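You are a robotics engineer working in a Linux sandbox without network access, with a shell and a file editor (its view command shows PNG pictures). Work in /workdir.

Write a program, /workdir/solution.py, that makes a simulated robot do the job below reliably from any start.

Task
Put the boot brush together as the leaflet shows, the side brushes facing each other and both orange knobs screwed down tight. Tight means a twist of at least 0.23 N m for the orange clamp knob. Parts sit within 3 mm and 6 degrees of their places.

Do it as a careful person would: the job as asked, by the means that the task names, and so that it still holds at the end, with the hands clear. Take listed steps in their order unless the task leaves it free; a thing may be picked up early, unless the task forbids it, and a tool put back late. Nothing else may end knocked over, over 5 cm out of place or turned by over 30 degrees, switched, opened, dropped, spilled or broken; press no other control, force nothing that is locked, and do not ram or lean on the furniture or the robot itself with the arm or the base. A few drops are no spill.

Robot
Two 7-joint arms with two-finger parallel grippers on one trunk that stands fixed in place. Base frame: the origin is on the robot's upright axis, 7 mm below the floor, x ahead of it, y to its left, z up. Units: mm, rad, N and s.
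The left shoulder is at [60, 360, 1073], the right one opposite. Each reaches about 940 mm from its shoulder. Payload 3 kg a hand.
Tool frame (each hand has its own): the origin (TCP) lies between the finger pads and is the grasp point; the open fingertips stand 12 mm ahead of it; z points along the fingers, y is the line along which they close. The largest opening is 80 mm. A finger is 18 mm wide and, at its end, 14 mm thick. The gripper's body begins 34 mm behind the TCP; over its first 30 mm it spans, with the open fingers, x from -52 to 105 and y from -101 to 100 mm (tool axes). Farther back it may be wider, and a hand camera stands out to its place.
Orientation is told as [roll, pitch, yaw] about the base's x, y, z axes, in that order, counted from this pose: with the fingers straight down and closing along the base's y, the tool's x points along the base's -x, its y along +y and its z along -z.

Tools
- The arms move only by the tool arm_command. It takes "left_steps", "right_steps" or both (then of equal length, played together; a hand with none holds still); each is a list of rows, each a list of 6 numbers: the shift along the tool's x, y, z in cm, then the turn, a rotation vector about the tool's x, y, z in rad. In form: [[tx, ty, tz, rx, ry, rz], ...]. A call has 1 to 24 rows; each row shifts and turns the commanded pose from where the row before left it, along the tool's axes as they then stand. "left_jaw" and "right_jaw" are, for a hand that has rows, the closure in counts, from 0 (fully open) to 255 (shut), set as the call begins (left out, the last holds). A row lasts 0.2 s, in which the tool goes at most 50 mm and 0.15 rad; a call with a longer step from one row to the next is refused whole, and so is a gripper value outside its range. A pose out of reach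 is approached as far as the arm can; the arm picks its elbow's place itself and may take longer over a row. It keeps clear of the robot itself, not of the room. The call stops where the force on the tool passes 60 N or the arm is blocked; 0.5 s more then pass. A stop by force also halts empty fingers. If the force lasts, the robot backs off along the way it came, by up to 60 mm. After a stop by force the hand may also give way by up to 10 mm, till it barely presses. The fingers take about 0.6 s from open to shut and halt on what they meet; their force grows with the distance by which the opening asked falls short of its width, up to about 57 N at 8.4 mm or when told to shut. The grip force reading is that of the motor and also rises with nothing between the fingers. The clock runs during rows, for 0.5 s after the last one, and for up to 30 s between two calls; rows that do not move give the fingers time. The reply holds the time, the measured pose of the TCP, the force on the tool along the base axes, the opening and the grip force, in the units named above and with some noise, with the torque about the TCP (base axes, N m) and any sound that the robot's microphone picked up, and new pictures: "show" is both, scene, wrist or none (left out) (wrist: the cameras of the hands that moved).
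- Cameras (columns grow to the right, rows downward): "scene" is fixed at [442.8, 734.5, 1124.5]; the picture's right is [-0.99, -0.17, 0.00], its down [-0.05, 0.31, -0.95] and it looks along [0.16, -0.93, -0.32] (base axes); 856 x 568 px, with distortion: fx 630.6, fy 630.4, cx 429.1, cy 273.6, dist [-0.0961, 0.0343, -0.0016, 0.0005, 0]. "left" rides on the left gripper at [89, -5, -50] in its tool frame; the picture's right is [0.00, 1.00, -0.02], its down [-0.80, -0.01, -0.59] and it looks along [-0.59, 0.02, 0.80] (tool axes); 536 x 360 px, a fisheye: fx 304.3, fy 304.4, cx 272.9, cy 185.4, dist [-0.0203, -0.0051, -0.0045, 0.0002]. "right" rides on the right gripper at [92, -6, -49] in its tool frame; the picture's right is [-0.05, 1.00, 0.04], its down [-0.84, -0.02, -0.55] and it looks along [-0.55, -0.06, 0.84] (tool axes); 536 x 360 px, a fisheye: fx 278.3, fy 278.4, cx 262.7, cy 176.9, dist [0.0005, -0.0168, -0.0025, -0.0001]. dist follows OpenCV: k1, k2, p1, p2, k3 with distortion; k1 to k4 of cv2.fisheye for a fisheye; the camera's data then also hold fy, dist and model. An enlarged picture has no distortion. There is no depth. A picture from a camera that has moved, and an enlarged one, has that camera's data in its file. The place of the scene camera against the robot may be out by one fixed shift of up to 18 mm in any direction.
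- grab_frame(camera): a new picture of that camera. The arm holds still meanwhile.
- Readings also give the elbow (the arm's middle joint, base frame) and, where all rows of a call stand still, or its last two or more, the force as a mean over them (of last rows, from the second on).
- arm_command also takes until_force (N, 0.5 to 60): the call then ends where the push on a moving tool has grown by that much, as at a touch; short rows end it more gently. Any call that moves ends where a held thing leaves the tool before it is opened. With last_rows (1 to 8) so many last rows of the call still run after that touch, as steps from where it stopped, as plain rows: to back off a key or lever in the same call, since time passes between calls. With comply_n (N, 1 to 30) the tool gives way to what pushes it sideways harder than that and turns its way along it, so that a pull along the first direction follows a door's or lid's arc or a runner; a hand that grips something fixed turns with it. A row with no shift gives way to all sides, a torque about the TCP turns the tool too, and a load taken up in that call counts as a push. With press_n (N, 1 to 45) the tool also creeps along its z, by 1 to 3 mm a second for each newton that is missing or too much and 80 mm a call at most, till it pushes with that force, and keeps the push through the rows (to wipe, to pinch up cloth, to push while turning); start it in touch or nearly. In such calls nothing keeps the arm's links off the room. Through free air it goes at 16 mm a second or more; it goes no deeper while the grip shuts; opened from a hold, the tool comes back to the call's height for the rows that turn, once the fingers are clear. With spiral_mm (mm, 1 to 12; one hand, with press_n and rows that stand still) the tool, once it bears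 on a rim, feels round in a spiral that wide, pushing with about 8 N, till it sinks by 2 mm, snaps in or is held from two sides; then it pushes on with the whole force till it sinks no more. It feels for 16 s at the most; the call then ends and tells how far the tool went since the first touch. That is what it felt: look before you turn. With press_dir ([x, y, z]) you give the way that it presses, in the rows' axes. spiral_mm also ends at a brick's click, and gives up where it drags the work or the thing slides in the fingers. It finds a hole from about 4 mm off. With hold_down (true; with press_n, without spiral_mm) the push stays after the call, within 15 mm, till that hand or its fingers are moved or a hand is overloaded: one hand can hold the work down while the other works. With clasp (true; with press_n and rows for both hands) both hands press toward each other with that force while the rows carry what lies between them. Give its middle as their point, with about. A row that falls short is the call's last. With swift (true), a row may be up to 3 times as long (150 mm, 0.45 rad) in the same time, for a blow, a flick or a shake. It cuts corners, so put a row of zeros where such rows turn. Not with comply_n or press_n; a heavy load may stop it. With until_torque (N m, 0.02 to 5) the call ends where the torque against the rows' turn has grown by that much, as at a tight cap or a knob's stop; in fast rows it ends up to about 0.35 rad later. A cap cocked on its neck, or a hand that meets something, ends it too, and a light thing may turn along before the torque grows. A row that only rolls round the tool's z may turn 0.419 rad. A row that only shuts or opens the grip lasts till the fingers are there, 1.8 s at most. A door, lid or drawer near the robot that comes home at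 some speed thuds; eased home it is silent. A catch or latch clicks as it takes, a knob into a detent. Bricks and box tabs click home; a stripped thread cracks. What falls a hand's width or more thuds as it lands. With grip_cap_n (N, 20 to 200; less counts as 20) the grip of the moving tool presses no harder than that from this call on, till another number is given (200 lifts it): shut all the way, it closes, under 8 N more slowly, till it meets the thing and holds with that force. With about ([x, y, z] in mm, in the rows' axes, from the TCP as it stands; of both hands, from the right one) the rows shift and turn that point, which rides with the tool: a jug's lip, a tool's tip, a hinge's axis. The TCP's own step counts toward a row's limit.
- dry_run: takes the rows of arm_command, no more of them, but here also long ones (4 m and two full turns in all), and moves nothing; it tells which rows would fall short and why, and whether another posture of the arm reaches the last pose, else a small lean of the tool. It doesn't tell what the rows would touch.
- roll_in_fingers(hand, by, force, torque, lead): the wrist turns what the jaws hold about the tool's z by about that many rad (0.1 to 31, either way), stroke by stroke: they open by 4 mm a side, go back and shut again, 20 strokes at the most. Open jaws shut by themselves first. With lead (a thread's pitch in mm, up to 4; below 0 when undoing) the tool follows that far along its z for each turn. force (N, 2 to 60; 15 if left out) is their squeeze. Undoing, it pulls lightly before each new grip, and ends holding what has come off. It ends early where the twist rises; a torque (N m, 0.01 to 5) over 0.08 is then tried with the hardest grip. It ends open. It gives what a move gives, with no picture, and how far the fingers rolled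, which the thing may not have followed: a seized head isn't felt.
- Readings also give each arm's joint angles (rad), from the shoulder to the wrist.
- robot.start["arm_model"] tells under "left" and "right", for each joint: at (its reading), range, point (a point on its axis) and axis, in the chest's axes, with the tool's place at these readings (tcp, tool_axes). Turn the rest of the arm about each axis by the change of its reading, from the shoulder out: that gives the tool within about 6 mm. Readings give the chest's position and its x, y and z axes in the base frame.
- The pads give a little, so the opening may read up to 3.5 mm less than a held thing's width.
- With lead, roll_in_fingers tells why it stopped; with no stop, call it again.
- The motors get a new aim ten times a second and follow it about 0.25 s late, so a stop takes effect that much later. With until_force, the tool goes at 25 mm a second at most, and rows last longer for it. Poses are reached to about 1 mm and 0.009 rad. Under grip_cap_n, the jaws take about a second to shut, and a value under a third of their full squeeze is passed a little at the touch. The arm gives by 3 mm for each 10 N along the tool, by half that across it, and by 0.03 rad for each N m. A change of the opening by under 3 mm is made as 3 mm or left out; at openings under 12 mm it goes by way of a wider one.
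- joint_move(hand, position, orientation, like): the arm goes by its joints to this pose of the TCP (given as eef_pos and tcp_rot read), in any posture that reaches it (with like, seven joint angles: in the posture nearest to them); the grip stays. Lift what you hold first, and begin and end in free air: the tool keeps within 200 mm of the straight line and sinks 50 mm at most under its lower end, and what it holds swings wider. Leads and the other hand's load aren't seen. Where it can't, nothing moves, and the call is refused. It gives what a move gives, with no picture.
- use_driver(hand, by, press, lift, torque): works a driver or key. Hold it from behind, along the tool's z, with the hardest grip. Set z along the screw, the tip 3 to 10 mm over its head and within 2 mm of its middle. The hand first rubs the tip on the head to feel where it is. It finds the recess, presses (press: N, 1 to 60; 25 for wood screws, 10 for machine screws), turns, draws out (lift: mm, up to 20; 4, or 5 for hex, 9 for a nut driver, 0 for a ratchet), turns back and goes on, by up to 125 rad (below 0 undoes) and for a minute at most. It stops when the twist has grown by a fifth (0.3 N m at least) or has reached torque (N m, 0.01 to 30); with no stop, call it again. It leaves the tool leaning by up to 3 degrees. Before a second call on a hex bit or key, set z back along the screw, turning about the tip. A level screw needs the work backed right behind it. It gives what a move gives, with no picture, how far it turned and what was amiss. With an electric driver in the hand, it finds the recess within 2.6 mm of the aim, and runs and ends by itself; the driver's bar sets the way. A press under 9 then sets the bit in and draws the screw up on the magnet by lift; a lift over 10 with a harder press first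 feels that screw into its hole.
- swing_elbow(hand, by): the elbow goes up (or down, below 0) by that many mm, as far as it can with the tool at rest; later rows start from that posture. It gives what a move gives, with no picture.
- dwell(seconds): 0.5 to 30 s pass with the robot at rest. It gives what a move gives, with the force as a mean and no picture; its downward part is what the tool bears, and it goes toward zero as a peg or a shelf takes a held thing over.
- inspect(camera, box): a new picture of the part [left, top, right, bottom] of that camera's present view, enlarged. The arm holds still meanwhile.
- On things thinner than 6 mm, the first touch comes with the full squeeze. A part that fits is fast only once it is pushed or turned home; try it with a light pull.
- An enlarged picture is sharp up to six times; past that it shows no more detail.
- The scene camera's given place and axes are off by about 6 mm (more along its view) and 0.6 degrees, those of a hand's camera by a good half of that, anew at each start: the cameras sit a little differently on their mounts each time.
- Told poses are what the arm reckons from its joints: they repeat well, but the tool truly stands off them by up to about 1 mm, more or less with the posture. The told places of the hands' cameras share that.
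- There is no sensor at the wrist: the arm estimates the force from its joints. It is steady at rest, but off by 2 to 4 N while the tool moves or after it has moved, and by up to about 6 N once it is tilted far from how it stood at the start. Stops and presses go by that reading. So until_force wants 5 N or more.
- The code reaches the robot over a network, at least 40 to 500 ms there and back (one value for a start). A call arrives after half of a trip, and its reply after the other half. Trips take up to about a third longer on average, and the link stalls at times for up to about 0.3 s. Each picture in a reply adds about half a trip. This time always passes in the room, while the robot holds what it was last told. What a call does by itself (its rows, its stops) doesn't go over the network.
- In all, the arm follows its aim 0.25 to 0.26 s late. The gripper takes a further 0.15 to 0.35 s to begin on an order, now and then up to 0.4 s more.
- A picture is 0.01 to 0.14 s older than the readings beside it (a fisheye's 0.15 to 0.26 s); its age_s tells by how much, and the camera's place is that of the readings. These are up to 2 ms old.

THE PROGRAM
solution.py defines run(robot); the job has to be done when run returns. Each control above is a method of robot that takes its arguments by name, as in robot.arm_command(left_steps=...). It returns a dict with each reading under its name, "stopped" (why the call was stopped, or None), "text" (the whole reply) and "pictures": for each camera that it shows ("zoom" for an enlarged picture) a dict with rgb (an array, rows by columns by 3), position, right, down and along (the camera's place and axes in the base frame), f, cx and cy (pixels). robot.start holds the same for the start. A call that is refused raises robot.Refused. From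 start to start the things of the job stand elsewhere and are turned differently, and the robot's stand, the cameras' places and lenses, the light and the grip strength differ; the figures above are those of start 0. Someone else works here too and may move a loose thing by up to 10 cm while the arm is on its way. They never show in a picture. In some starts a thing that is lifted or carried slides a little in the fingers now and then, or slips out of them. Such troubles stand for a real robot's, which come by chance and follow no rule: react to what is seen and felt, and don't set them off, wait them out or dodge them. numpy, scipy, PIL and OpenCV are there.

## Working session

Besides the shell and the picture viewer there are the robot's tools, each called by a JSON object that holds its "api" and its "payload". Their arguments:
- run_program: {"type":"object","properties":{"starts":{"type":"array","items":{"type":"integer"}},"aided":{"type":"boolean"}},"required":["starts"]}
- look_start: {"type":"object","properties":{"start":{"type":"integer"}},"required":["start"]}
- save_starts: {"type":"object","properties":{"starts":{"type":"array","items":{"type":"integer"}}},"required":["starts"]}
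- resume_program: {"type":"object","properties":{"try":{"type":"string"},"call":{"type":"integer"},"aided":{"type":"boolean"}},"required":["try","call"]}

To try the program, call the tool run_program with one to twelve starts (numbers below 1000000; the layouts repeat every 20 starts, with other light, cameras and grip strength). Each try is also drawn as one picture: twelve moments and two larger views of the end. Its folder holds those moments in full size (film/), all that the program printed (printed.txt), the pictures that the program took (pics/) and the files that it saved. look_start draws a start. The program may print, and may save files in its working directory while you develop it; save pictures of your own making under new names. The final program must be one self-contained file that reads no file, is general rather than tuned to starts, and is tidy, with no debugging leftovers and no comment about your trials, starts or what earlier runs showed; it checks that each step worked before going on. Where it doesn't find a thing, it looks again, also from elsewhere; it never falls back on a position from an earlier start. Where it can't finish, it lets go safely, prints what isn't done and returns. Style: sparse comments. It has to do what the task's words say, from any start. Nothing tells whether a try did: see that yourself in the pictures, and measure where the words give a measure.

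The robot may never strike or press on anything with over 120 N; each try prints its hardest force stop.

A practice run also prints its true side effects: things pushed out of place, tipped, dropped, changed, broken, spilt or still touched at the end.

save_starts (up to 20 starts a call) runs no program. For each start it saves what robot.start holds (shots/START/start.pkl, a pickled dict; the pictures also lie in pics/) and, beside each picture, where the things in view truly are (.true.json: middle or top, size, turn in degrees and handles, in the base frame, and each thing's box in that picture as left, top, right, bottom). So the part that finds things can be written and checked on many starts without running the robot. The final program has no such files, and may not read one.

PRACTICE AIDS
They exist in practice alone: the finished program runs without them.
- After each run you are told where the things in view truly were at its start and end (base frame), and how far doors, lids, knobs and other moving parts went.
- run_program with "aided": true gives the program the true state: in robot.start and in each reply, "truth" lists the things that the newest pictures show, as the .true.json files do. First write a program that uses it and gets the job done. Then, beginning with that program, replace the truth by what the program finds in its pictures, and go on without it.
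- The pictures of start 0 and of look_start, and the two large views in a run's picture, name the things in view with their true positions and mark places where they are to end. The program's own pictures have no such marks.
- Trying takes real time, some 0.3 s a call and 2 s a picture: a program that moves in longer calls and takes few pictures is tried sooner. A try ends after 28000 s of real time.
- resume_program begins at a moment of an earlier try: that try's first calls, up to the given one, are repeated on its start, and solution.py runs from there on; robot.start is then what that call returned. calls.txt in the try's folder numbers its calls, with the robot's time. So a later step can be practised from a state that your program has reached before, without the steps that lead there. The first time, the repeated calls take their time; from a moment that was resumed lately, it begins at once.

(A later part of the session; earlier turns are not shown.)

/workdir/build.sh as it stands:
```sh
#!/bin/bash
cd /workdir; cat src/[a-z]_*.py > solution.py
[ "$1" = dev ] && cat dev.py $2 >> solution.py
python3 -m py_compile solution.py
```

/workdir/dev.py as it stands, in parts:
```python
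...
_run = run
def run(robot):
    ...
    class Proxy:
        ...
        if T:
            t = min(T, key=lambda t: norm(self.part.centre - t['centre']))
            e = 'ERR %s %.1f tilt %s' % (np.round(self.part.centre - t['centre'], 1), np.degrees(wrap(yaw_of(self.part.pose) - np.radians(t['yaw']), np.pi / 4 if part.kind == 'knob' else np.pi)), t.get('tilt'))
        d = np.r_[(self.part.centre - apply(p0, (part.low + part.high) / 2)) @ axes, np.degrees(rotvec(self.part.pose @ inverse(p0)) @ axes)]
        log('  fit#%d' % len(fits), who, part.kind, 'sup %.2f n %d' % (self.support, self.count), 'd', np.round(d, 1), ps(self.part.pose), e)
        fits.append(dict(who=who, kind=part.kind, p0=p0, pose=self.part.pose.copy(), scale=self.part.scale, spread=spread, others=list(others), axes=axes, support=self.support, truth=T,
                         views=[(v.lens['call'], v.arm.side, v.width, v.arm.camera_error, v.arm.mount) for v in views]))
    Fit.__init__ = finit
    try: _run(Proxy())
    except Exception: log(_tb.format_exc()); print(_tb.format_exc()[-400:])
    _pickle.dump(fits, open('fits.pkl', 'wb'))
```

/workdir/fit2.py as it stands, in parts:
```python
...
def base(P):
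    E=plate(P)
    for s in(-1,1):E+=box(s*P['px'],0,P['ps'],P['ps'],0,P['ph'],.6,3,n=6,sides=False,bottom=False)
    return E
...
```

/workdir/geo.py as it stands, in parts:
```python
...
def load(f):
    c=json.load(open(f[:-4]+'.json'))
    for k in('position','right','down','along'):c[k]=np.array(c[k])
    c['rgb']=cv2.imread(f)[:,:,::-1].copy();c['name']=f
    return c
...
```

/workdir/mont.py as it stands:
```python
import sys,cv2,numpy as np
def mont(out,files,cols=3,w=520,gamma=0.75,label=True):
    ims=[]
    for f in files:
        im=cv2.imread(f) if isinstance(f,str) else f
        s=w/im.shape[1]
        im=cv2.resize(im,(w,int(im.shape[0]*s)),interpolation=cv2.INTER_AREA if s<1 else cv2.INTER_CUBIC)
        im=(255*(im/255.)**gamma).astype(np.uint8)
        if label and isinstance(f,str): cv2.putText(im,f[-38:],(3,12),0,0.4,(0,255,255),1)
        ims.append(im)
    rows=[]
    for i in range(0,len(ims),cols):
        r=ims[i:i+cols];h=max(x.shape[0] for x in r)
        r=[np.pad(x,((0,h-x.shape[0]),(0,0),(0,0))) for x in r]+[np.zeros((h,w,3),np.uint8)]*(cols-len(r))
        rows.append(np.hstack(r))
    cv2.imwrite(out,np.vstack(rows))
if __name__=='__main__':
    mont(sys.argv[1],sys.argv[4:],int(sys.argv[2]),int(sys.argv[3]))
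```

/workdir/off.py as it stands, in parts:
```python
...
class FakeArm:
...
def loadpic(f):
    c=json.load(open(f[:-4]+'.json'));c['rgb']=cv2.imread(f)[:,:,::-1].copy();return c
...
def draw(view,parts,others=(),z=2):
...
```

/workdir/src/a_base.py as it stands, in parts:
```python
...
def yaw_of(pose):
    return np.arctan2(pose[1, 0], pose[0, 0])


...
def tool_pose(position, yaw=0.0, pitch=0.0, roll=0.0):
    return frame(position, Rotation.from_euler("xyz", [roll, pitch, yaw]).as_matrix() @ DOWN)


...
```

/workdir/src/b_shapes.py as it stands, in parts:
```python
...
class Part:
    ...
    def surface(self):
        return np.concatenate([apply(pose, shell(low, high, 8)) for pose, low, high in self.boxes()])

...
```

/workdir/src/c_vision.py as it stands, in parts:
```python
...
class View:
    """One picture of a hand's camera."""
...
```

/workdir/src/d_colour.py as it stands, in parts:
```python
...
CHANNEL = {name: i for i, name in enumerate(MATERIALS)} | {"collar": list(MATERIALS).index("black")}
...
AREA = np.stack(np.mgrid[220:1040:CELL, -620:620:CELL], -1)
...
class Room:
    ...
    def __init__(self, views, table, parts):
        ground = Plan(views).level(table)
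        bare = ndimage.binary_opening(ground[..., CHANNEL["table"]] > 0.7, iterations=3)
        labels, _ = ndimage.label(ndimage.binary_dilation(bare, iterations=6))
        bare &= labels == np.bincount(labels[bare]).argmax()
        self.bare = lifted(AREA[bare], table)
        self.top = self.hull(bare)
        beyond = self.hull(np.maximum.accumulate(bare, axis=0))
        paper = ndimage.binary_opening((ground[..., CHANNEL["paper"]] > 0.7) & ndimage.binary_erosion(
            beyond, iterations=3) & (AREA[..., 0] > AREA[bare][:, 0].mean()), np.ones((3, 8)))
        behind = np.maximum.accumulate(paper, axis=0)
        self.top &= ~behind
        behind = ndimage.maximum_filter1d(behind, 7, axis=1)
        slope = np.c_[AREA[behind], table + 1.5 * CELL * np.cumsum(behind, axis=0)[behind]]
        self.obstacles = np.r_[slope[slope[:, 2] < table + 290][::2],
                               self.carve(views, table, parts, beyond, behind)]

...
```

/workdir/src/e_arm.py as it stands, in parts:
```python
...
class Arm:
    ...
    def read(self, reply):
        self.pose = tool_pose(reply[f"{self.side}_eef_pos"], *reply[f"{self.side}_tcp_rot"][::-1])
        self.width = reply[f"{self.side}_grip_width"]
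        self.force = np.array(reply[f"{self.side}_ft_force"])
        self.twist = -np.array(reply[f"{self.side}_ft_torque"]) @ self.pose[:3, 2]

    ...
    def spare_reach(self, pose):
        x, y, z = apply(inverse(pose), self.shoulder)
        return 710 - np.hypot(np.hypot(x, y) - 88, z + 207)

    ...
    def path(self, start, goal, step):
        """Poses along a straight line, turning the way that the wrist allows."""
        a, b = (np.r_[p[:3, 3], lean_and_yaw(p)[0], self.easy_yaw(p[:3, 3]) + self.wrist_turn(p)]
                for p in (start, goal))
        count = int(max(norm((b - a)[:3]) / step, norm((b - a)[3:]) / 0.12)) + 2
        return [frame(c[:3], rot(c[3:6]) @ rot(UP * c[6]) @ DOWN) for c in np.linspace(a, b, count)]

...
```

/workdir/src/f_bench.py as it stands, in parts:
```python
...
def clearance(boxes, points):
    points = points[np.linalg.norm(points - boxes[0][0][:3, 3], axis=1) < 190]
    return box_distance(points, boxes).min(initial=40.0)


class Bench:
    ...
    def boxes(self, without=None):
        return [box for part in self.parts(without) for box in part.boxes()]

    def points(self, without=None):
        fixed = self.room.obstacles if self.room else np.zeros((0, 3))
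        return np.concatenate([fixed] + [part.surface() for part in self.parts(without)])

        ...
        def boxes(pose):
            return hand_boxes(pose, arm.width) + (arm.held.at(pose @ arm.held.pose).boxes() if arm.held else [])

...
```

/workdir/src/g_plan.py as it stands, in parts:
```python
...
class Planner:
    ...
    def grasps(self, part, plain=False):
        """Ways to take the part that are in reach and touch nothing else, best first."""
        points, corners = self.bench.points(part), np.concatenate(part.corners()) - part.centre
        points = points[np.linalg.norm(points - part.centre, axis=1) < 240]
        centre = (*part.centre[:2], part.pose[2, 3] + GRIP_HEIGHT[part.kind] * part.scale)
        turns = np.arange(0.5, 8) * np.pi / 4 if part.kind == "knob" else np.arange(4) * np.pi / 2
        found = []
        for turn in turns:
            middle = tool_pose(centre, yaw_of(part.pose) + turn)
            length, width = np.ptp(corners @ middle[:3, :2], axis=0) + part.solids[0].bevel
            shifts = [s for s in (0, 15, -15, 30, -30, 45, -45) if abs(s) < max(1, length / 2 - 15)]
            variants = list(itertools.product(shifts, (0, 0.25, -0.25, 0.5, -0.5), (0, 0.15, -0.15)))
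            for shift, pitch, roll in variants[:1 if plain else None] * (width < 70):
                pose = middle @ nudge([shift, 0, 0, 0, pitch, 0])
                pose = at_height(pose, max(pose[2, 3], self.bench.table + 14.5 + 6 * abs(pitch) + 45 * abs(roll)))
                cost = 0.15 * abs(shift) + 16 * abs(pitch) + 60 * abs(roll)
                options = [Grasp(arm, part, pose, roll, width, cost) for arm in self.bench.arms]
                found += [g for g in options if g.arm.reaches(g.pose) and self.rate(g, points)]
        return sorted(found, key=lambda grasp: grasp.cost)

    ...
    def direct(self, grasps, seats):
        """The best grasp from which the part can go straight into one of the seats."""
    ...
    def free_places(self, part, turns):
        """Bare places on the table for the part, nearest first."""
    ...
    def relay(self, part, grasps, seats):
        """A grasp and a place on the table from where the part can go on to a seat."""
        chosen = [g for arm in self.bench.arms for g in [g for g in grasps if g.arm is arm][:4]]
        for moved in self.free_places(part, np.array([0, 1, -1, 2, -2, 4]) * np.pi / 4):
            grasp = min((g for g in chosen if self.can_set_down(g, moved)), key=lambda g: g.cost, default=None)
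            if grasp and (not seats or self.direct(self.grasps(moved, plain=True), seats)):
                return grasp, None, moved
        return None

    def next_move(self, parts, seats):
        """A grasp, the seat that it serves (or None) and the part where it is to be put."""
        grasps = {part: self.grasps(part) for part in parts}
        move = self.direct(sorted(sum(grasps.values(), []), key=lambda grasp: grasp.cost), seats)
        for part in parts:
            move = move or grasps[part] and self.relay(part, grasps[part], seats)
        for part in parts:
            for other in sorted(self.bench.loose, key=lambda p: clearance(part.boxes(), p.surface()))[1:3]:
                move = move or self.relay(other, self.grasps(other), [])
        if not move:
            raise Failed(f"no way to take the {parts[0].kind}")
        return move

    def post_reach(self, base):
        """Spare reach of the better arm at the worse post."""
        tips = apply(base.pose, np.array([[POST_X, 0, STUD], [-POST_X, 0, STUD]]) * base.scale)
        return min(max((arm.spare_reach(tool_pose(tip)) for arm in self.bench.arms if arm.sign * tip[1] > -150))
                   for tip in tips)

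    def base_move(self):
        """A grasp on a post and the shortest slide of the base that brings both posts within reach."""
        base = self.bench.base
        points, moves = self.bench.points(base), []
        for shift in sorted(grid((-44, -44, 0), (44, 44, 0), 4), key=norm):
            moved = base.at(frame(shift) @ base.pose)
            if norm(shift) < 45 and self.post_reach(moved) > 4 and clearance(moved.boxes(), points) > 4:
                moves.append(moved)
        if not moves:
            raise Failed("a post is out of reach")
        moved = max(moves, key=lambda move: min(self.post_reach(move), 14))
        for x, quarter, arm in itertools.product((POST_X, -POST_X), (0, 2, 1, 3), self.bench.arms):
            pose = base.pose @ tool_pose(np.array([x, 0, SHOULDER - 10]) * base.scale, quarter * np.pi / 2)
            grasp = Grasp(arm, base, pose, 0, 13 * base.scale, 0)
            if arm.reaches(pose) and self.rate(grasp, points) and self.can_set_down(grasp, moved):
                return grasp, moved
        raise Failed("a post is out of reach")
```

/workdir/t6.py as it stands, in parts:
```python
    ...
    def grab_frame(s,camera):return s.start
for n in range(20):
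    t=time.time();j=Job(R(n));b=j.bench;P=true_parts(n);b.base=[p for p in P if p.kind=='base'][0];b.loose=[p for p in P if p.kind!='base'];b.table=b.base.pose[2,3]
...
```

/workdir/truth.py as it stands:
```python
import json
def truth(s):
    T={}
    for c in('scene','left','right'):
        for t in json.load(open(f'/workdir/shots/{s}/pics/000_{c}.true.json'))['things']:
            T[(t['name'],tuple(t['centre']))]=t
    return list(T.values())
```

```bash
cd /workdir && python3 - <<'E'
s=open('src/g_plan.py').read()
s=s.replace("variants[:1 if plain else None] * (width < 70):","variants[:1] if plain else variants:")
s=s.replace("            shifts = [s for","            if width > 70:\n                continue\n            shifts = [s for")
open('src/g_plan.py','w').write(s)
E
python3 t6.py
```

```text
0 tR5 tR2 FAIL a post is out of reach 2s
1 tL1 tR3 rL0 rR2 sL-0 sR2 kL-1 kR1 3s
2 tL1 tL7 rL0 rR4 sR3 sR13/0.15 kL1 kR1 4s
3 tR0 tR3 rR0 rL3 sR-0 sL3 kR1 kL2 2s
4 tL2 tR3 rR0 rL2* rR5 sR1 sR6 kR1 kL1 3s
5 tL2 tR3 rL3 rL4 sL2 sR10 kL-0 kR2 4s
6 tR4 tL8 rR2 rL2 sR3 sR19/0.15 kR1 kR6/0.25* kL5 5s
7 tL3 tR5 rR2 rR3 sR1 sR2 kL2 kR10/0.50* kR5 3s
8 tL1 tR2 rR1 rL2 sL1 sL3 kR2 kL3 3s
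9 tR1 tL1 rR1 rL2 sL1 sR3* sL9 kR2 kL3 4s
10 tR1 tL2 rL0 rR1 sR3 sL13 kL1 kR1 4s
11 tR0 tL2 rL3 rR3 sL1 sL3 kR1 kL3 2s
12 tR3 tL5 rR2 sL1* sR3* kL2* kR2* sL1* sR3* kL2* kR2* sL1* sR3* kL2* kR2* sL1* sR3* kL2* kR2* sL1* 6s
13 tL1 tR3 rR0 rL0 sL2 sR6 kL1 kR1 2s
14 tL1 tR1 rR-1 rL5 sR3 sL3 kR5 kR25/0.15 4s
15 tR1 tR5 rR0 rL16/0.50* rR4 sR0 sR6 kR-1 kR6 4s
16 tL1 tR2 rR1 rR4 sL1 sR3 kL0 kR14/0.15 2s
17 tL0 tL2 rR1 rL13/0.15 sR10 sR24/0.15 kR0 kR9 4s
18 tR4 tL4 rR-0 rL2 sL11 sR11 kR2 kL1 4s
19 tL-0 tL2 rL0 rL5 sR3 sL10 kL1 kL5 3s
```

```bash
cd /workdir && cat > t7.py <<'E'
exec(open('t6.py').read().split('    o=[]')[0].replace('range(20)','(0,12,14,16)')+'''
    print(n,'base',np.round(b.base.centre),round(np.degrees(yaw_of(b.base.pose))),round(j.planner.post_reach(b.base)))
    for p in b.loose:
        G=j.planner.grasps(p)
        if not G or G[0].cost>8 or n==0:
            print('  ',p.kind,np.round(p.centre),round(np.degrees(yaw_of(p.pose))),len(G),'spare',[round(a.spare_reach(tool_pose(p.centre))) for a in b.arms],'gaps',sorted((round(clearance(p.boxes(),q.surface())),q.kind) for q in P if q is not p)[:2],round(clearance(p.boxes(),b.room.obstacles)))
    print([(t['centre'],t['size'],t['yaw']) for t in truth(n) if 'brush leaflet' in t['name']])
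''')
E
python3 t7.py
```

```text
0 base [710.  14. 795.] -10 -24
   tread brush [ 418. -134.  766.] 88 151 spare [360, 178] gaps [(25, 'tread brush'), (36, 'knob')] 40
   riser [ 612. -140.  767.] -179 69 spare [194, 46] gaps [(40, 'base'), (40, 'knob')] 40
   side brush [492.  99. 762.] 97 296 spare [158, 281] gaps [(40, 'base'), (40, 'knob')] 40
   tread brush [ 483. -203.  766.] 76 68 spare [333, 86] gaps [(25, 'tread brush'), (40, 'base')] 40
   riser [ 747. -145.  767.] -32 38 spare [71, -61] gaps [(35, 'side brush'), (40, 'base')] 40
   side brush [ 692. -247.  762.] -1 107 spare [146, -85] gaps [(35, 'riser'), (40, 'base')] 40
   knob [497. 247. 755.] -51 71 spare [41, 330] gaps [(40, 'base'), (40, 'knob')] 40
   knob [481. -33. 755.] -58 135 spare [251, 210] gaps [(36, 'tread brush'), (40, 'base')] 40
[]
12 base [672.  97. 789.] -68 66
   riser [812. 139. 762.] -2 0 spare [-111, 6] gaps [(40, 'base'), (40, 'knob')] 11
[]
14 base [571.   5. 793.] -100 208
[]
16 base [675. -22. 785.] 97 123
[]
```

```bash
cd /workdir && python3 - <<'E'
s=open('src/g_plan.py').read()
s=s.replace('''        move = self.direct(sorted(sum(grasps.values(), []), key=lambda grasp: grasp.cost), seats)
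        for part in parts:
            move = move or grasps[part] and self.relay(part, grasps[part], seats)
''','''        easy = [grasp for ways in grasps.values() for grasp in ways if grasp.cost < ways[0].cost + 8]
        move = self.direct(sorted(easy, key=lambda grasp: grasp.cost), seats)
        for part in parts:
            move = move or self.relay(part, grasps[part], seats) or self.direct(grasps[part], seats)
''')
s=s.replace('''        for moved in self.free_places(part, np.array([0, 1, -1, 2, -2, 4]) * np.pi / 4):''','''        if not chosen:
            return None
        for moved in self.free_places(part, np.array([0, 1, -1, 2, -2, 4]) * np.pi / 4):''')
s=s.replace('''        points, moves = self.bench.points(base), []
''','''        points, moves = np.concatenate([self.bench.room.obstacles] + [p.surface() for p in self.bench.loose]), []
''')
open('src/g_plan.py','w').write(s)
s=open('src/d_colour.py').read()
s=s.replace('''        paper = ndimage.binary_opening((ground[..., CHANNEL["paper"]] > 0.7) & ndimage.binary_erosion(
            beyond, iterations=3) & (AREA[..., 0] > AREA[bare][:, 0].mean()), np.ones((3, 8)))
        behind = np.maximum.accumulate(paper, axis=0)
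''','''        paper = (ground[..., CHANNEL["paper"]] > 0.5) & (ground[..., CHANNEL["table"]] < 0.1)
        paper &= ndimage.binary_erosion(beyond, iterations=3) & (AREA[..., 0] > AREA[bare][:, 0].mean())
        behind = np.maximum.accumulate(ndimage.binary_opening(paper, np.ones((3, 5))), axis=0)
''')
open('src/d_colour.py','w').write(s)
E
sed -i 's/for n in range(20):/import sys\nfor n in map(int,sys.argv[1:]) if sys.argv[1:] else range(20):/' t6.py; python3 t6.py 0 12 14 16; ./build.sh dev
```

```text
0 tR5 tR2 BASE[-36. -16.] rR2 rR2 sR2 sR4 kL1 kR3 4s
12 tR3 tL5 rR2 rL3 sL1 sL5 kR4 kL9/0.25* kL1 4s
14 tL1 tR1 rR-1 rL5 sR3 sL3 kR5 kR11/0.50* kL13/0.15 6s
16 tL1 tR2 rR1 rR4 sL1 sR3 kL0 kR14/0.15 2s
```

{"api": "run_program", "payload": {"starts": [3,8,11,13], "aided": true}}

```text
start 3: the program ran to its end; ended at 1148 s after 477 calls; force stops 0; side effects: none; picture: runs/017_start3/film.png
truly, at the start (base frame, mm): boot brush base middle [612.0, -75.0, 793.0], turned -92.0 degrees; flat tread brush middle [410.0, -55.0, 764.0], turned 35.0 degrees; black riser middle [563.0, 85.0, 766.0], turned 112.0 degrees; dark side brush middle [695.0, 152.0, 761.0], turned 172.0 degrees; flat tread brush middle [469.0, -305.0, 764.0], turned -8.0 degrees; black riser middle [565.0, -262.0, 766.0], turned 6.0 degrees; dark side brush middle [633.0, -353.0, 761.0], turned 75.0 degrees; orange clamp knob middle [419.0, 147.0, 753.0], turned -14.0 degrees; orange clamp knob middle [410.0, -223.0, 753.0], turned -7.0 degrees; silver stud middle [482.0, 336.0, 767.0], turned -67.0 degrees; red heel stud middle [465.0, 377.0, 770.0], turned -67.0 degrees
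truly, at the end (base frame, mm): boot brush base middle [612.0, -75.0, 793.0], turned -92.0 degrees; flat tread brush middle [495.0, -73.0, 764.0], turned 88.0 degrees; black riser middle [563.0, 85.0, 766.0], turned 112.0 degrees; dark side brush middle [695.0, 152.0, 761.0], turned 172.0 degrees; flat tread brush middle [581.0, -74.0, 776.0], turned 88.0 degrees; black riser middle [565.0, -262.0, 766.0], turned 6.0 degrees; dark side brush middle [633.0, -353.0, 761.0], turned 75.0 degrees; orange clamp knob middle [419.0, 147.0, 753.0], turned -14.0 degrees; orange clamp knob middle [410.0, -223.0, 753.0], turned -7.0 degrees; silver stud middle [482.0, 336.0, 767.0], turned -67.0 degrees; long stud block middle [456.0, 398.0, 754.0], turned -67.0 degrees
truly, parts that move: light switch rocker turns from -7 (shut) to 7 (open) degrees: 7 at the start, 7 to 7 on the way, 7 at the end
Looking again: the base is not where it was
Looking again: stopped in row 2 (right hand): the held thing left the tool; the commanded pose is now the measured one
Looking again: stopped in row 3 (right hand): the force on the tool changed by as much as was asked; the commanded pose now lies on the row's line, as far along as the tool got
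Looking again: stopped in row 3 (right hand): the force on the tool changed by as much as was asked; the commanded pose now lies on the row's line, as far along as the tool got
Looking again: stopped in row 3 (left hand): the force on the tool changed by as much as was asked; the commanded pose now lies on the row's line, as far along as the tool got
Looking again: stopped in row 3 (right hand): the force on the tool changed by as much as was asked; the commanded pose now lies on the row's line, as far along as the tool got
Looking again: stopped in row 3 (right hand): the force on the tool changed by as much as was asked; the commanded pose now lies on the row's line, as far along as the tool got
Looking again: stopped in row 3 (left hand): the force on the tool changed by as much as was asked; the commanded pose now lies on the row's line, as far along as the tool got
Looking again: the tread brush is not where it was
Looking again: stopped in row 3 (right hand): the force on the tool changed by as much as was asked; the commanded pose now lies on the row's line, as far along as the tool got
Looking again: stopped in row 3 (left hand): the force on the tool changed by as much as was asked; the commanded pose now lies on the row's line, as far along as the tool got
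Looking again: the tread brush is not where it was
Looking again: stopped in row 3 (right hand): the force on the tool changed by as much as was asked; the commanded pose now lies on the row's line, as far along as the tool got
Looking again: stopped in row 3 (right hand): the force on the tool changed by as much as was asked; the commanded pose now lies on the row's line, as far along as the tool got
Looking again: stopped in row 3 (left hand): the force on the tool changed by as much as was asked; the commanded pose now lies on the row's line, as far along as the tool got
Not fitted: tread brush, tread brush, riser, riser, side brush, side brush, knob, knob

start 8: the program ran to its end; ended at 1003 s after 498 calls; force stops 0; side effects: none; picture: runs/017_start8/film.png
truly, at the start (base frame, mm): boot brush base middle [655.0, -3.0, 793.0], turned -88.0 degrees; flat tread brush middle [575.0, 203.0, 764.0], turned 63.0 degrees; black riser middle [450.0, 132.0, 765.0], turned -165.0 degrees; dark side brush middle [729.0, 304.0, 760.0], turned 55.0 degrees; flat tread brush middle [509.0, -247.0, 764.0], turned -118.0 degrees; black riser middle [651.0, -221.0, 765.0], turned 2.0 degrees; dark side brush middle [479.0, 2.0, 760.0], turned -89.0 degrees; orange clamp knob middle [621.0, 300.0, 752.0], turned 79.0 degrees; orange clamp knob middle [439.0, -160.0, 752.0], turned -80.0 degrees; silver stud middle [522.0, 348.0, 766.0], turned -75.0 degrees; red heel stud middle [510.0, 391.0, 769.0], turned -75.0 degrees; long stud block middle [504.0, 413.0, 753.0], turned -75.0 degrees; silver stud middle [498.0, 435.0, 766.0], turned -75.0 degrees; silver stud middle [486.0, 478.0, 766.0], turned -75.0 degrees
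truly, at the end (base frame, mm): boot brush base middle [655.0, -3.0, 793.0], turned -88.0 degrees; flat tread brush middle [591.0, 192.0, 764.0], turned -134.0 degrees; black riser middle [450.0, 132.0, 765.0], turned -165.0 degrees; dark side brush middle [729.0, 304.0, 760.0], turned 55.0 degrees; flat tread brush middle [520.0, -120.0, 764.0], turned -88.0 degrees; black riser middle [651.0, -221.0, 765.0], turned 2.0 degrees; dark side brush middle [479.0, 2.0, 760.0], turned -89.0 degrees; orange clamp knob middle [621.0, 300.0, 752.0], turned 79.0 degrees; orange clamp knob middle [439.0, -160.0, 752.0], turned -80.0 degrees; red heel stud middle [510.0, 391.0, 769.0], turned -75.0 degrees; silver stud middle [498.0, 435.0, 766.0], turned -75.0 degrees; silver stud middle [522.0, 348.0, 766.0], turned -75.0 degrees; long stud block middle [504.0, 413.0, 753.0], turned -75.0 degrees
truly, parts that move: light switch rocker turns from -7 (shut) to 7 (open) degrees: 7 at the start, 7 to 7 on the way, 7 at the end
Looking again: the base is not where it was
Looking again: the base is not where it was
Looking again: the base is not where it was
Looking again: the base is not where it was
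Looking again: the tread brush is not where it was
Looking again: the base is not where it was
Looking again: the base is not where it was
Looking again: the base is not where it was
Looking again: the tread brush has shifted in the fingers
Looking again: the base is not where it was
Looking again: the base is not where it was
Looking again: the base is not where it was
Looking again: the tread brush is not where it was
Looking again: the tread brush has shifted in the fingers
Looking again: the base is not where it was
Not fitted: tread brush, tread brush, riser, riser, side brush, side brush, knob, knob

start 11: the program ran to its end; ended at 1111 s after 538 calls; force stops 0; side effects: none; picture: runs/017_start11/film.png
truly, at the start (base frame, mm): boot brush base middle [619.0, 22.0, 791.0], turned 160.0 degrees; flat tread brush middle [655.0, -190.0, 762.0], turned 9.0 degrees; black riser middle [505.0, 170.0, 763.0], turned 94.0 degrees; dark side brush middle [369.0, 140.0, 758.0], turned -179.0 degrees; flat tread brush middle [690.0, 238.0, 762.0], turned 78.0 degrees; black riser middle [433.0, -29.0, 763.0], turned -47.0 degrees; dark side brush middle [375.0, 313.0, 758.0], turned 9.0 degrees; orange clamp knob middle [576.0, 188.0, 751.0], turned -26.0 degrees; orange clamp knob middle [462.0, -190.0, 751.0], turned 53.0 degrees; silver stud middle [454.0, 387.0, 764.0], turned -67.0 degrees; red heel stud middle [436.0, 429.0, 767.0], turned -67.0 degrees; silver stud middle [419.0, 470.0, 764.0], turned -67.0 degrees; long stud block middle [427.0, 450.0, 751.0], turned -67.0 degrees; boot brush leaflet middle [883.0, 0.0, 865.0], turned -91.0 degrees; silver stud middle [401.0, 512.0, 764.0], turned -67.0 degrees
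truly, at the end (base frame, mm): boot brush base middle [617.0, 22.0, 791.0], turned 157.0 degrees; flat tread brush middle [689.0, 145.0, 762.0], turned 158.0 degrees; black riser middle [505.0, 170.0, 763.0], turned 94.0 degrees; dark side brush middle [369.0, 140.0, 758.0], turned -179.0 degrees; flat tread brush middle [603.0, -9.0, 774.0], turned 157.0 degrees; black riser middle [433.0, -29.0, 763.0], turned -47.0 degrees; dark side brush middle [375.0, 313.0, 758.0], turned 9.0 degrees; orange clamp knob middle [576.0, 188.0, 751.0], turned -26.0 degrees; orange clamp knob middle [462.0, -190.0, 751.0], turned 53.0 degrees; red heel stud middle [436.0, 429.0, 767.0], turned -67.0 degrees; silver stud middle [454.0, 387.0, 764.0], turned -67.0 degrees; silver stud middle [419.0, 470.0, 764.0], turned -67.0 degrees; long stud block middle [427.0, 450.0, 751.0], turned -67.0 degrees; silver stud middle [401.0, 512.0, 764.0], turned -67.0 degrees
Looking again: the base is not where it was
Looking again: the base is not where it was
Looking again: the base is not where it was
Looking again: the tread brush is not where it was
Looking again: the base is not where it was
Looking again: the base is not where it was
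Looking again: the base is not where it was
Looking again: the base is not where it was
Looking again: the base is not where it was
Looking again: the base is not where it was
Looking again: the base is not where it was
Looking again: the base is not where it was
Looking again: the base is not where it was
Looking again: the base is not where it was
Looking again: the base is not where it was
Not fitted: tread brush, riser, riser, side brush, side brush, knob, knob

start 13: the program ran to its end; ended at 1464 s after 667 calls; force stops 0; side effects: none; picture: runs/017_start13/film.png
truly, at the start (base frame, mm): boot brush base middle [691.0, 9.0, 796.0], turned -124.0 degrees; flat tread brush middle [762.0, 230.0, 767.0], turned 179.0 degrees; black riser middle [561.0, 299.0, 768.0], turned -65.0 degrees; dark side brush middle [513.0, 127.0, 763.0], turned 76.0 degrees; flat tread brush middle [512.0, -70.0, 767.0], turned -44.0 degrees; black riser middle [539.0, -218.0, 768.0], turned -62.0 degrees; dark side brush middle [725.0, -226.0, 763.0], turned 7.0 degrees; orange clamp knob middle [632.0, 242.0, 756.0], turned -98.0 degrees; orange clamp knob middle [448.0, -180.0, 756.0], turned 150.0 degrees; silver stud middle [523.0, 422.0, 770.0], turned -148.0 degrees; red heel stud middle [561.0, 446.0, 772.0], turned -148.0 degrees; silver stud middle [599.0, 470.0, 770.0], turned -148.0 degrees; long stud block middle [580.0, 458.0, 756.0], turned -148.0 degrees
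truly, at the end (base frame, mm): boot brush base middle [689.0, 10.0, 796.0], turned -125.0 degrees; flat tread brush middle [662.0, 29.0, 779.0], turned -125.0 degrees; black riser middle [741.0, 86.0, 780.0], turned -125.0 degrees; dark side brush middle [644.0, -56.0, 817.0], turned 55.0 degrees; flat tread brush middle [715.0, -9.0, 779.0], turned 55.0 degrees; black riser middle [636.0, -66.0, 780.0], turned -124.0 degrees; dark side brush middle [735.0, 76.0, 817.0], turned -124.0 degrees; orange clamp knob middle [736.0, 216.0, 756.0], turned -171.0 degrees; orange clamp knob middle [521.0, -96.0, 756.0], turned -36.0 degrees; silver stud middle [523.0, 422.0, 770.0], turned -148.0 degrees; red heel stud middle [561.0, 446.0, 772.0], turned -148.0 degrees; silver stud middle [599.0, 470.0, 770.0], turned -148.0 degrees; long stud block middle [580.0, 458.0, 756.0], turned -148.0 degrees; silver stud middle [637.0, 494.0, 770.0], turned -148.0 degrees
Looking again: the base is not where it was
Looking again: the base is not where it was
Looking again: the base is not where it was
Looking again: the base is not where it was
Looking again: the base is not where it was
Looking again: the base is not where it was
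Looking again: the base is not where it was
Looking again: the base is not where it was
Looking again: the base is not where it was
Looking again: the base is not where it was
Looking again: the base is not where it was
Looking again: the base is not where it was
Looking again: the base is not where it was
Looking again: the base is not where it was
Looking again: the base is not where it was
Not fitted: knob, knob
```

```bash
cd /workdir && python3 - <<'E'
s=open('dev.py').read()
s=s.replace("    try: _run(Proxy())","    said = []\n    import builtins\n    globals()['print'] = lambda *a, **k: builtins.print(*a, **k) if k else said.append(a[0])\n    try: _run(Proxy())")
s+="    builtins.print(len(said), '; '.join(dict.fromkeys(x.replace('Looking again: ', '')[-60:] for x in said))[-330:])\n"
open('dev.py','w').write(s)
E
grep -v "find_upright\|   cmd" runs/017_start8/log.txt | sed -n '1,38p' | cut -c1-190
```

```text
2|0 > let_go
2|0 > survey 
15|16   fit#0 rough base sup 1.00 n 319 d [-1.8  4.5  7.5  0.   0.   2.3] [650.2  -3.5 743.6] y92.3 t0.0 ERR [-4.8 -0.5  1. ] 0.3 tilt 0
15|16   fit#1 rough base sup 1.00 n 341 d [-0.5 -8.6  3.8  0.   0.   2.2] [655.5  -8.6 739.8] y92.2 t0.0 ERR [ 0.5 -5.6 -2.7] 0.2 tilt 0
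30|54   fit#2 find_base base sup 1.00 n 116 d [ 0.   0.2  1.3 -0.4 -0.1 -0.1] [650.8  -6.5 751.4] y92.1 t0.4 ERR [-4.2 -3.1  8.7] 0.1 tilt 0
30|54   fit#3 find_base base sup 1.00 n 115 d [-0.4  0.  -0.1 -0.1 -0.   0.1] [650.3  -6.4 749.9] y92.3 t0.1 ERR [-4.7 -3.3  7.2] 0.3 tilt 0
30|54   fit#4 find_base base sup 0.96 n 88 d [ 0.6  0.3  0.  -0.1 -0.   0. ] [651.3  -6.1 750.1] y92.2 t0.1 ERR [-3.7 -3.   7.4] 0.2 tilt 0
30|54   fit#5 find_base base sup 1.00 n 116 d [-0.2 -0.  -0.5 -0.2 -0.1 -0.1] [650.7  -6.5 749.5] y92.1 t0.2 ERR [-4.5 -3.3  6.8] 0.1 tilt 0
30|54   fit#6 find_base base sup 1.00 n 115 d [ 0.3  0.  -0.6 -0.2 -0.2 -0. ] [651.2  -6.5 749.5] y92.2 t0.3 ERR [-4.  -3.3  6.8] 0.2 tilt 0
30|54   fit#7 find_base base sup 1.00 n 110 d [ 1.1 -2.2 -2.6 -0.5 -0.  -0.2] [651.9  -9.  747.5] y92.0 t0.5 ERR [-3.1 -5.5  4.8] -0.0 tilt 0
30|54   fit#8 find_base base sup 0.95 n 77 d [ 9.9  4.2 -4.9  0.4 -0.6 -0. ] [661.2  -1.8 745.2] y92.2 t0.7 ERR [5.7 0.9 2.4] 0.2 tilt 0
30|54   fit#9 find_base base sup 0.91 n 106 d [ 0.4 12.1 -4.9 -0.9  0.5 -0.5] [650.7   5.  745.2] y91.7 t1.0 ERR [-3.9  8.8  2.4] -0.3 tilt 0
30|54   fit#10 find_base base sup 0.98 n 84 d [ 2.5 -2.9 -5.4  0.2 -0.1 -0.2] [653.3  -9.  744.7] y92.0 t0.2 ERR [-1.8 -6.2  2. ] -0.0 tilt 0
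30|54   fit#11 find_base base sup 0.75 n 60 d [11.5  9.1 -1.   0.2  0.1 -0.1] [662.2   3.  749.1] y92.1 t0.2 ERR [7.2 5.8 6.3] 0.1 tilt 0
30|54   fit#12 find_base base sup 1.00 n 115 d [ 6.  -4.4 -1.1  0.2 -0.2 -0.1] [656.9 -10.5 749. ] y92.1 t0.3 ERR [ 1.7 -7.7  6.3] 0.1 tilt 0
30|54   fit#13 find_base base sup 1.00 n 86 d [-2.5  7.1 -1.1 -0.  -0.1 -0.1] [648.3   0.7 749. ] y92.1 t0.1 ERR [-6.8  3.7  6.3] 0.1 tilt 0
30|54   fit#14 <genexpr> base sup 0.84 n 68 d [-0.7 -0.7  0.   0.   0.   0. ] [654.9  -3.  742.1] y92.1 t0.0 ERR [-0.1 -0.  -0.6] 0.1 tilt 0
30|54   fit#15 <genexpr> base sup 0.82 n 95 d [-0.2  0.2  0.   0.   0.   0. ] [655.4  -2.1 742.1] y92.1 t0.0 ERR [ 0.4  0.9 -0.6] 0.1 tilt 0
30|54   fit#16 <genexpr> base sup 0.98 n 84 d [-0.3  0.   0.   0.   0.   0. ] [655.3  -2.3 742.1] y92.1 t0.0 ERR [ 0.3  0.7 -0.6] 0.1 tilt 0
30|54   fit#17 <genexpr> base sup 0.74 n 59 d [0.2 0.1 0.  0.  0.  0. ] [655.7  -2.2 742.1] y92.1 t0.0 ERR [ 0.7  0.8 -0.6] 0.1 tilt 0
30|54   fit#18 <genexpr> base sup 1.00 n 115 d [0.1 0.  0.  0.  0.  0. ] [655.7  -2.4 742.1] y92.1 t0.0 ERR [ 0.7  0.6 -0.6] 0.1 tilt 0
30|54   fit#19 <genexpr> base sup 1.00 n 86 d [0.3 0.2 0.  0.  0.  0. ] [655.8  -2.2 742.1] y92.1 t0.0 ERR [ 0.8  0.8 -0.6] 0.1 tilt 0
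30|54 > step tread brush
30|54 > approach  
30|54 > next_move  
30|54 < next_move left cost 2.1 open 61 at [575. 204. 764.] lean [ 0. -0.  0.] -> seat [622.   -3.6 754. ] y-87.9 t0.0
35|70   fit#31 approach tread brush sup 1.00 n 21 d [-0.3 -1.3  0.   0.   0.  -0.6] [574.7 203.  742.1] y63.4 t0.0 ERR [-0.3 -0.  -2. ] 0.4 tilt 0
35|70 > next_move  
35|70 < next_move left cost -1.9 open 61 at [575. 203. 764.] lean [ 0. -0.  0.] -> seat [622.   -3.6 754. ] y-87.9 t0.0
35|70 > take 
39|77 > fit left tread brush tread brush[622.   -3.6 754. ] y-87.9 t0.0
39|77 > line_up left tread brush tread brush[622.   -3.6 754. ] y-87.9 t0.0
43|90 > check_hold left 
43|90   fit#32 check_hold tread brush sup 0.81 n 17 d [ 1.1  0.7  0.  -0.  -0.  -0. ] [622.   -2.5 776.3] y-87.8 t0.1 ERR [ 0.1  1.5 -0.7] 0.2 tilt 0
43|90   fit#33 check_hold tread brush sup 1.00 n 21 d [ 0.7  0.9  1.3  0.   0.3 -0. ] [622.2  -2.7 775. ] y-87.8 t0.3 ERR [ 0.3  1.2 -2. ] 0.2 tilt 0
43|90   fit#34 track_base base sup 1.00 n 7 d [ 0.7  0.   0.   0.   0.  -0.1] [656.3  -2.3 742.1] y92.0 t0.0 ERR [ 1.3  0.7 -0.6] 0.0 tilt 0
43|90 ! FAILED line_up the base is not where it was
43|90 ! FAILED fit the base is not where it was
```

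```bash
cd /workdir && cat >> off.py <<'E'
import pickle,functools
@functools.lru_cache(None)
def fits_of(d):return pickle.load(open(d+'/fits.pkl','rb'))
def views_of(d,f):
    V=[]
    for call,side,w,E,M in f['views']:
        a=FakeArm(side);a.width,a.camera_error,a.mount=w,E,M
        V.append(View(loadpic(f'{d}/pics/{call:03d}_{side}.png'),a))
    return V
def showfits(items,out='tmp/a.png',cols=3,w=620,k=-1):
    ims=[]
    for d,i in items:
        f=fits_of(d)[i];im=draw(views_of(d,f)[k],[Part(f['kind'],f['pose'],f['scale'])],f['others'])
        cv2.putText(im,'%s #%d %.2f'%(d[-8:],i,f['support']),(5,25),0,.9,(255,255,0),2);ims.append(im)
    mont(out,ims,cols,w)
E
cat > sf.py <<'E'
from off import *
import sys
# sf.py run start:idx ...
showfits([('runs/%s_start%s'%(sys.argv[1],a.split(':')[0]),int(a.split(':')[1])) for a in sys.argv[2:]])
E
for s in 3 8 11 13; do grep -B1 "FAILED line_up the base" runs/017_start$s/log.txt | grep fit | sed -n '1p;$p' | cut -c1-170; done
```

```text
42|105   fit#39 track_base base sup 1.00 n 6 d [-0.3  0.1  0.   0.   0.   0.2] [611.1 -74.2 743.3] y88.7 t0.0 ERR [-0.9  0.8 -1.4] 0.7 tilt 0
42|105   fit#39 track_base base sup 1.00 n 6 d [-0.3  0.1  0.   0.   0.   0.2] [611.1 -74.2 743.3] y88.7 t0.0 ERR [-0.9  0.8 -1.4] 0.7 tilt 0
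43|90   fit#34 track_base base sup 1.00 n 7 d [ 0.7  0.   0.   0.   0.  -0.1] [656.3  -2.3 742.1] y92.0 t0.0 ERR [ 1.3  0.7 -0.6] 0.0 tilt 0
489|980   fit#278 track_base base sup 0.64 n 7 d [0.7 1.5 0.  0.  0.  0.2] [656.3  -0.6 742.1] y92.3 t0.0 ERR [ 1.3  2.4 -0.6] 0.3 tilt 0
42|87   fit#37 track_base base sup 0.83 n 5 d [-0.1 -0.3  0.   0.   0.  -0.1] [619.   22.1 741. ] y160.1 t0.0 ERR [0.  0.1 0.3] 0.1 tilt 0
529|1090   fit#304 track_base base sup 1.00 n 22 d [-1.2 -0.5  0.   0.   0.   0.1] [615.6  22.1 741. ] y157.2 t0.0 ERR [-1.4  0.1  0.3] 0.2 tilt 0
43|99   fit#37 track_base base sup 1.00 n 11 d [ 0.2 -0.1  0.   0.   0.   0.2] [691.3   9.2 745.4] y55.7 t0.0 ERR [ 0.3  0.2 -1.1] -0.3 tilt 0
658|1441   fit#335 track_base base sup 1.00 n 11 d [ 0.3 -0.2  0.   0.   0.   0.1] [688.7  10.  745.4] y55.4 t0.0 ERR [-0.3 -0.  -1.1] 0.4 tilt 0
```

```bash
cd /workdir && grep -A4 "> line_up" runs/017_start13/log.txt | grep -o "line_up [a-z]* [a-z]*" | uniq -c | head -20 >/dev/null; awk '/> line_up/{k=$5} /fit#.*check_hold/{c=$2} /track_base/&&c{print k,$2,$6,$8;c=""}' runs/017_start13/log.txt | tr '\n' ';'; python3 sf.py 017 8:34 8:33 11:304 13:335 8:11 8:17
```

```text
tread fit#37 1.00 11;tread fit#56 1.00 11;tread fit#76 1.00 6;tread fit#97 0.67 4;tread fit#117 0.84 27;tread fit#123 0.00 0;tread fit#141 1.00 7;tread fit#162 0.89 8;tread fit#180 1.00 13;tread fit#198 0.00 0;tread fit#219 1.00 34;riser fit#225 0.95 75;riser fit#231 1.00 68;side fit#237 0.96 55;side fit#240 0.93 53;side fit#246 1.00 19;side fit#266 0.98 50;knob fit#272 1.00 10;knob fit#289 1.00 11;knob fit#304 1.00 9;knob fit#319 1.00 10;knob fit#335 1.00 11;Traceback (most recent call last):
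  File "/workdir/sf.py", line 4, in <module>
    showfits([('runs/%s_start%s'%(sys.argv[1],a.split(':')[0]),int(a.split(':')[1])) for a in sys.argv[2:]])
    ~~~~~~~~^^^^^^^^^^^^^^^^^^^^^^^^^^^^^^^^^^^^^^^^^^^^^^^^^^^^^^^^^^^^^^^^^^^^^^^^^^^^^^^^^^^^^^^^^^^^^^^^
  File "/workdir/off.py", line 49, in showfits
    f=fits_of(d)[i];im=draw(views_of(d,f)[k],[Part(f['kind'],f['pose'],f['scale'])],f['others'])
                            ~~~~~~~~^^^^^
  File "/workdir/off.py", line 44, in views_of
    V.append(View(loadpic(f'{d}/pics/{call:03d}_{side}.png'),a))
                  ~~~~~~~^^^^^^^^^^^^^^^^^^^^^^^^^^^^^^^^^^^
  File "/workdir/off.py", line 9, in loadpic
    c=json.load(open(f[:-4]+'.json'));c['rgb']=cv2.imread(f)[:,:,::-1].copy();return c
                ~~~~^^^^^^^^^^^^^^^^
FileNotFoundError: [Errno 2] No such file or directory: 'runs/017_start8/pics/043_left.json'
```

View /workdir/tmp/a.png

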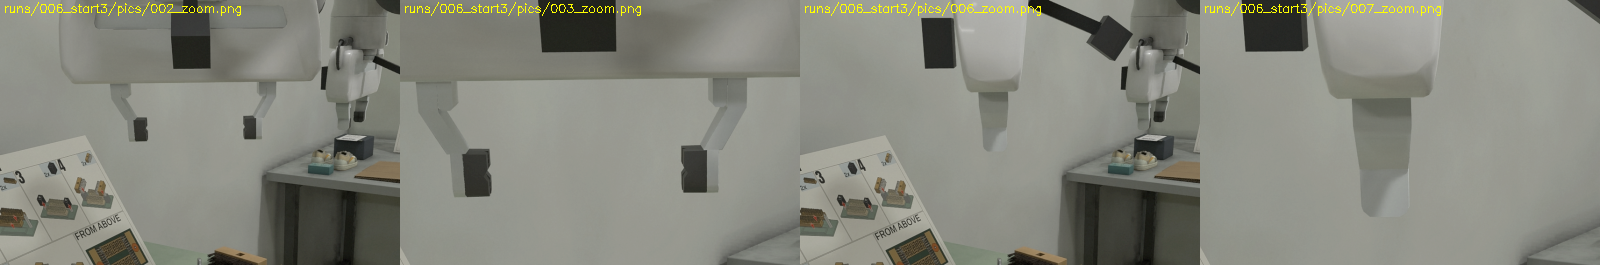

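```bash
cd /workdir && ls runs/017_start8/pics/*.png | wc -l; ls runs/017_start8/pics/*.png | xargs -n1 basename | head -24 | tr '\n' ' '; ls runs/017_start8/pics/*.png | tail -1;  sed -n '40,44p' runs/017_start8/calls.txt; ls runs/017_start8
```

```text
129
000_left.png 000_right.png 000_scene.png 001_right.png 002_left.png 005_right.png 008_right.png 010_right.png 013_left.png 015_left.png 017_left.png 021_left.png 024_left.png 026_left.png 032_right.png 035_right.png 037_right.png 044_left.png 055_left.png 069_right.png 071_right.png 074_right.png 077_left.png 079_left.png runs/017_start8/pics/541_left.png
40 79.5 s arm_command
41 84.7 s arm_command
42 89.7 s arm_command
43 89.8 s grab_frame
44 92.3 s arm_command
calls.txt
film
film.png
fits.pkl
log.txt
pics
printed.txt
solution.pyxargs: basename: terminated by signal 13
```

```bash
cd /workdir && python3 - <<'E'
s=open('off.py').read()
s=s.replace("loadpic(f'{d}/pics/{call:03d}_{side}.png')","loadpic(picmap(d)[call])")
s+='''@functools.lru_cache(None)
def picmap(d):
    C=[int(l.split()[0]) for l in open(d+'/calls.txt') if 'grab_frame' in l]
    P=sorted((f for f in glob.glob(d+'/pics/*.png') if '/000_' not in f),key=lambda f:int(os.path.basename(f).split('_')[0]))
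    return dict(zip(C[len(C)-len(P):],P))
'''
open('off.py','w').write(s)
E
python3 sf.py 017 8:34 8:33 11:304 13:335 8:11 8:17
```

```text
(no output)
```

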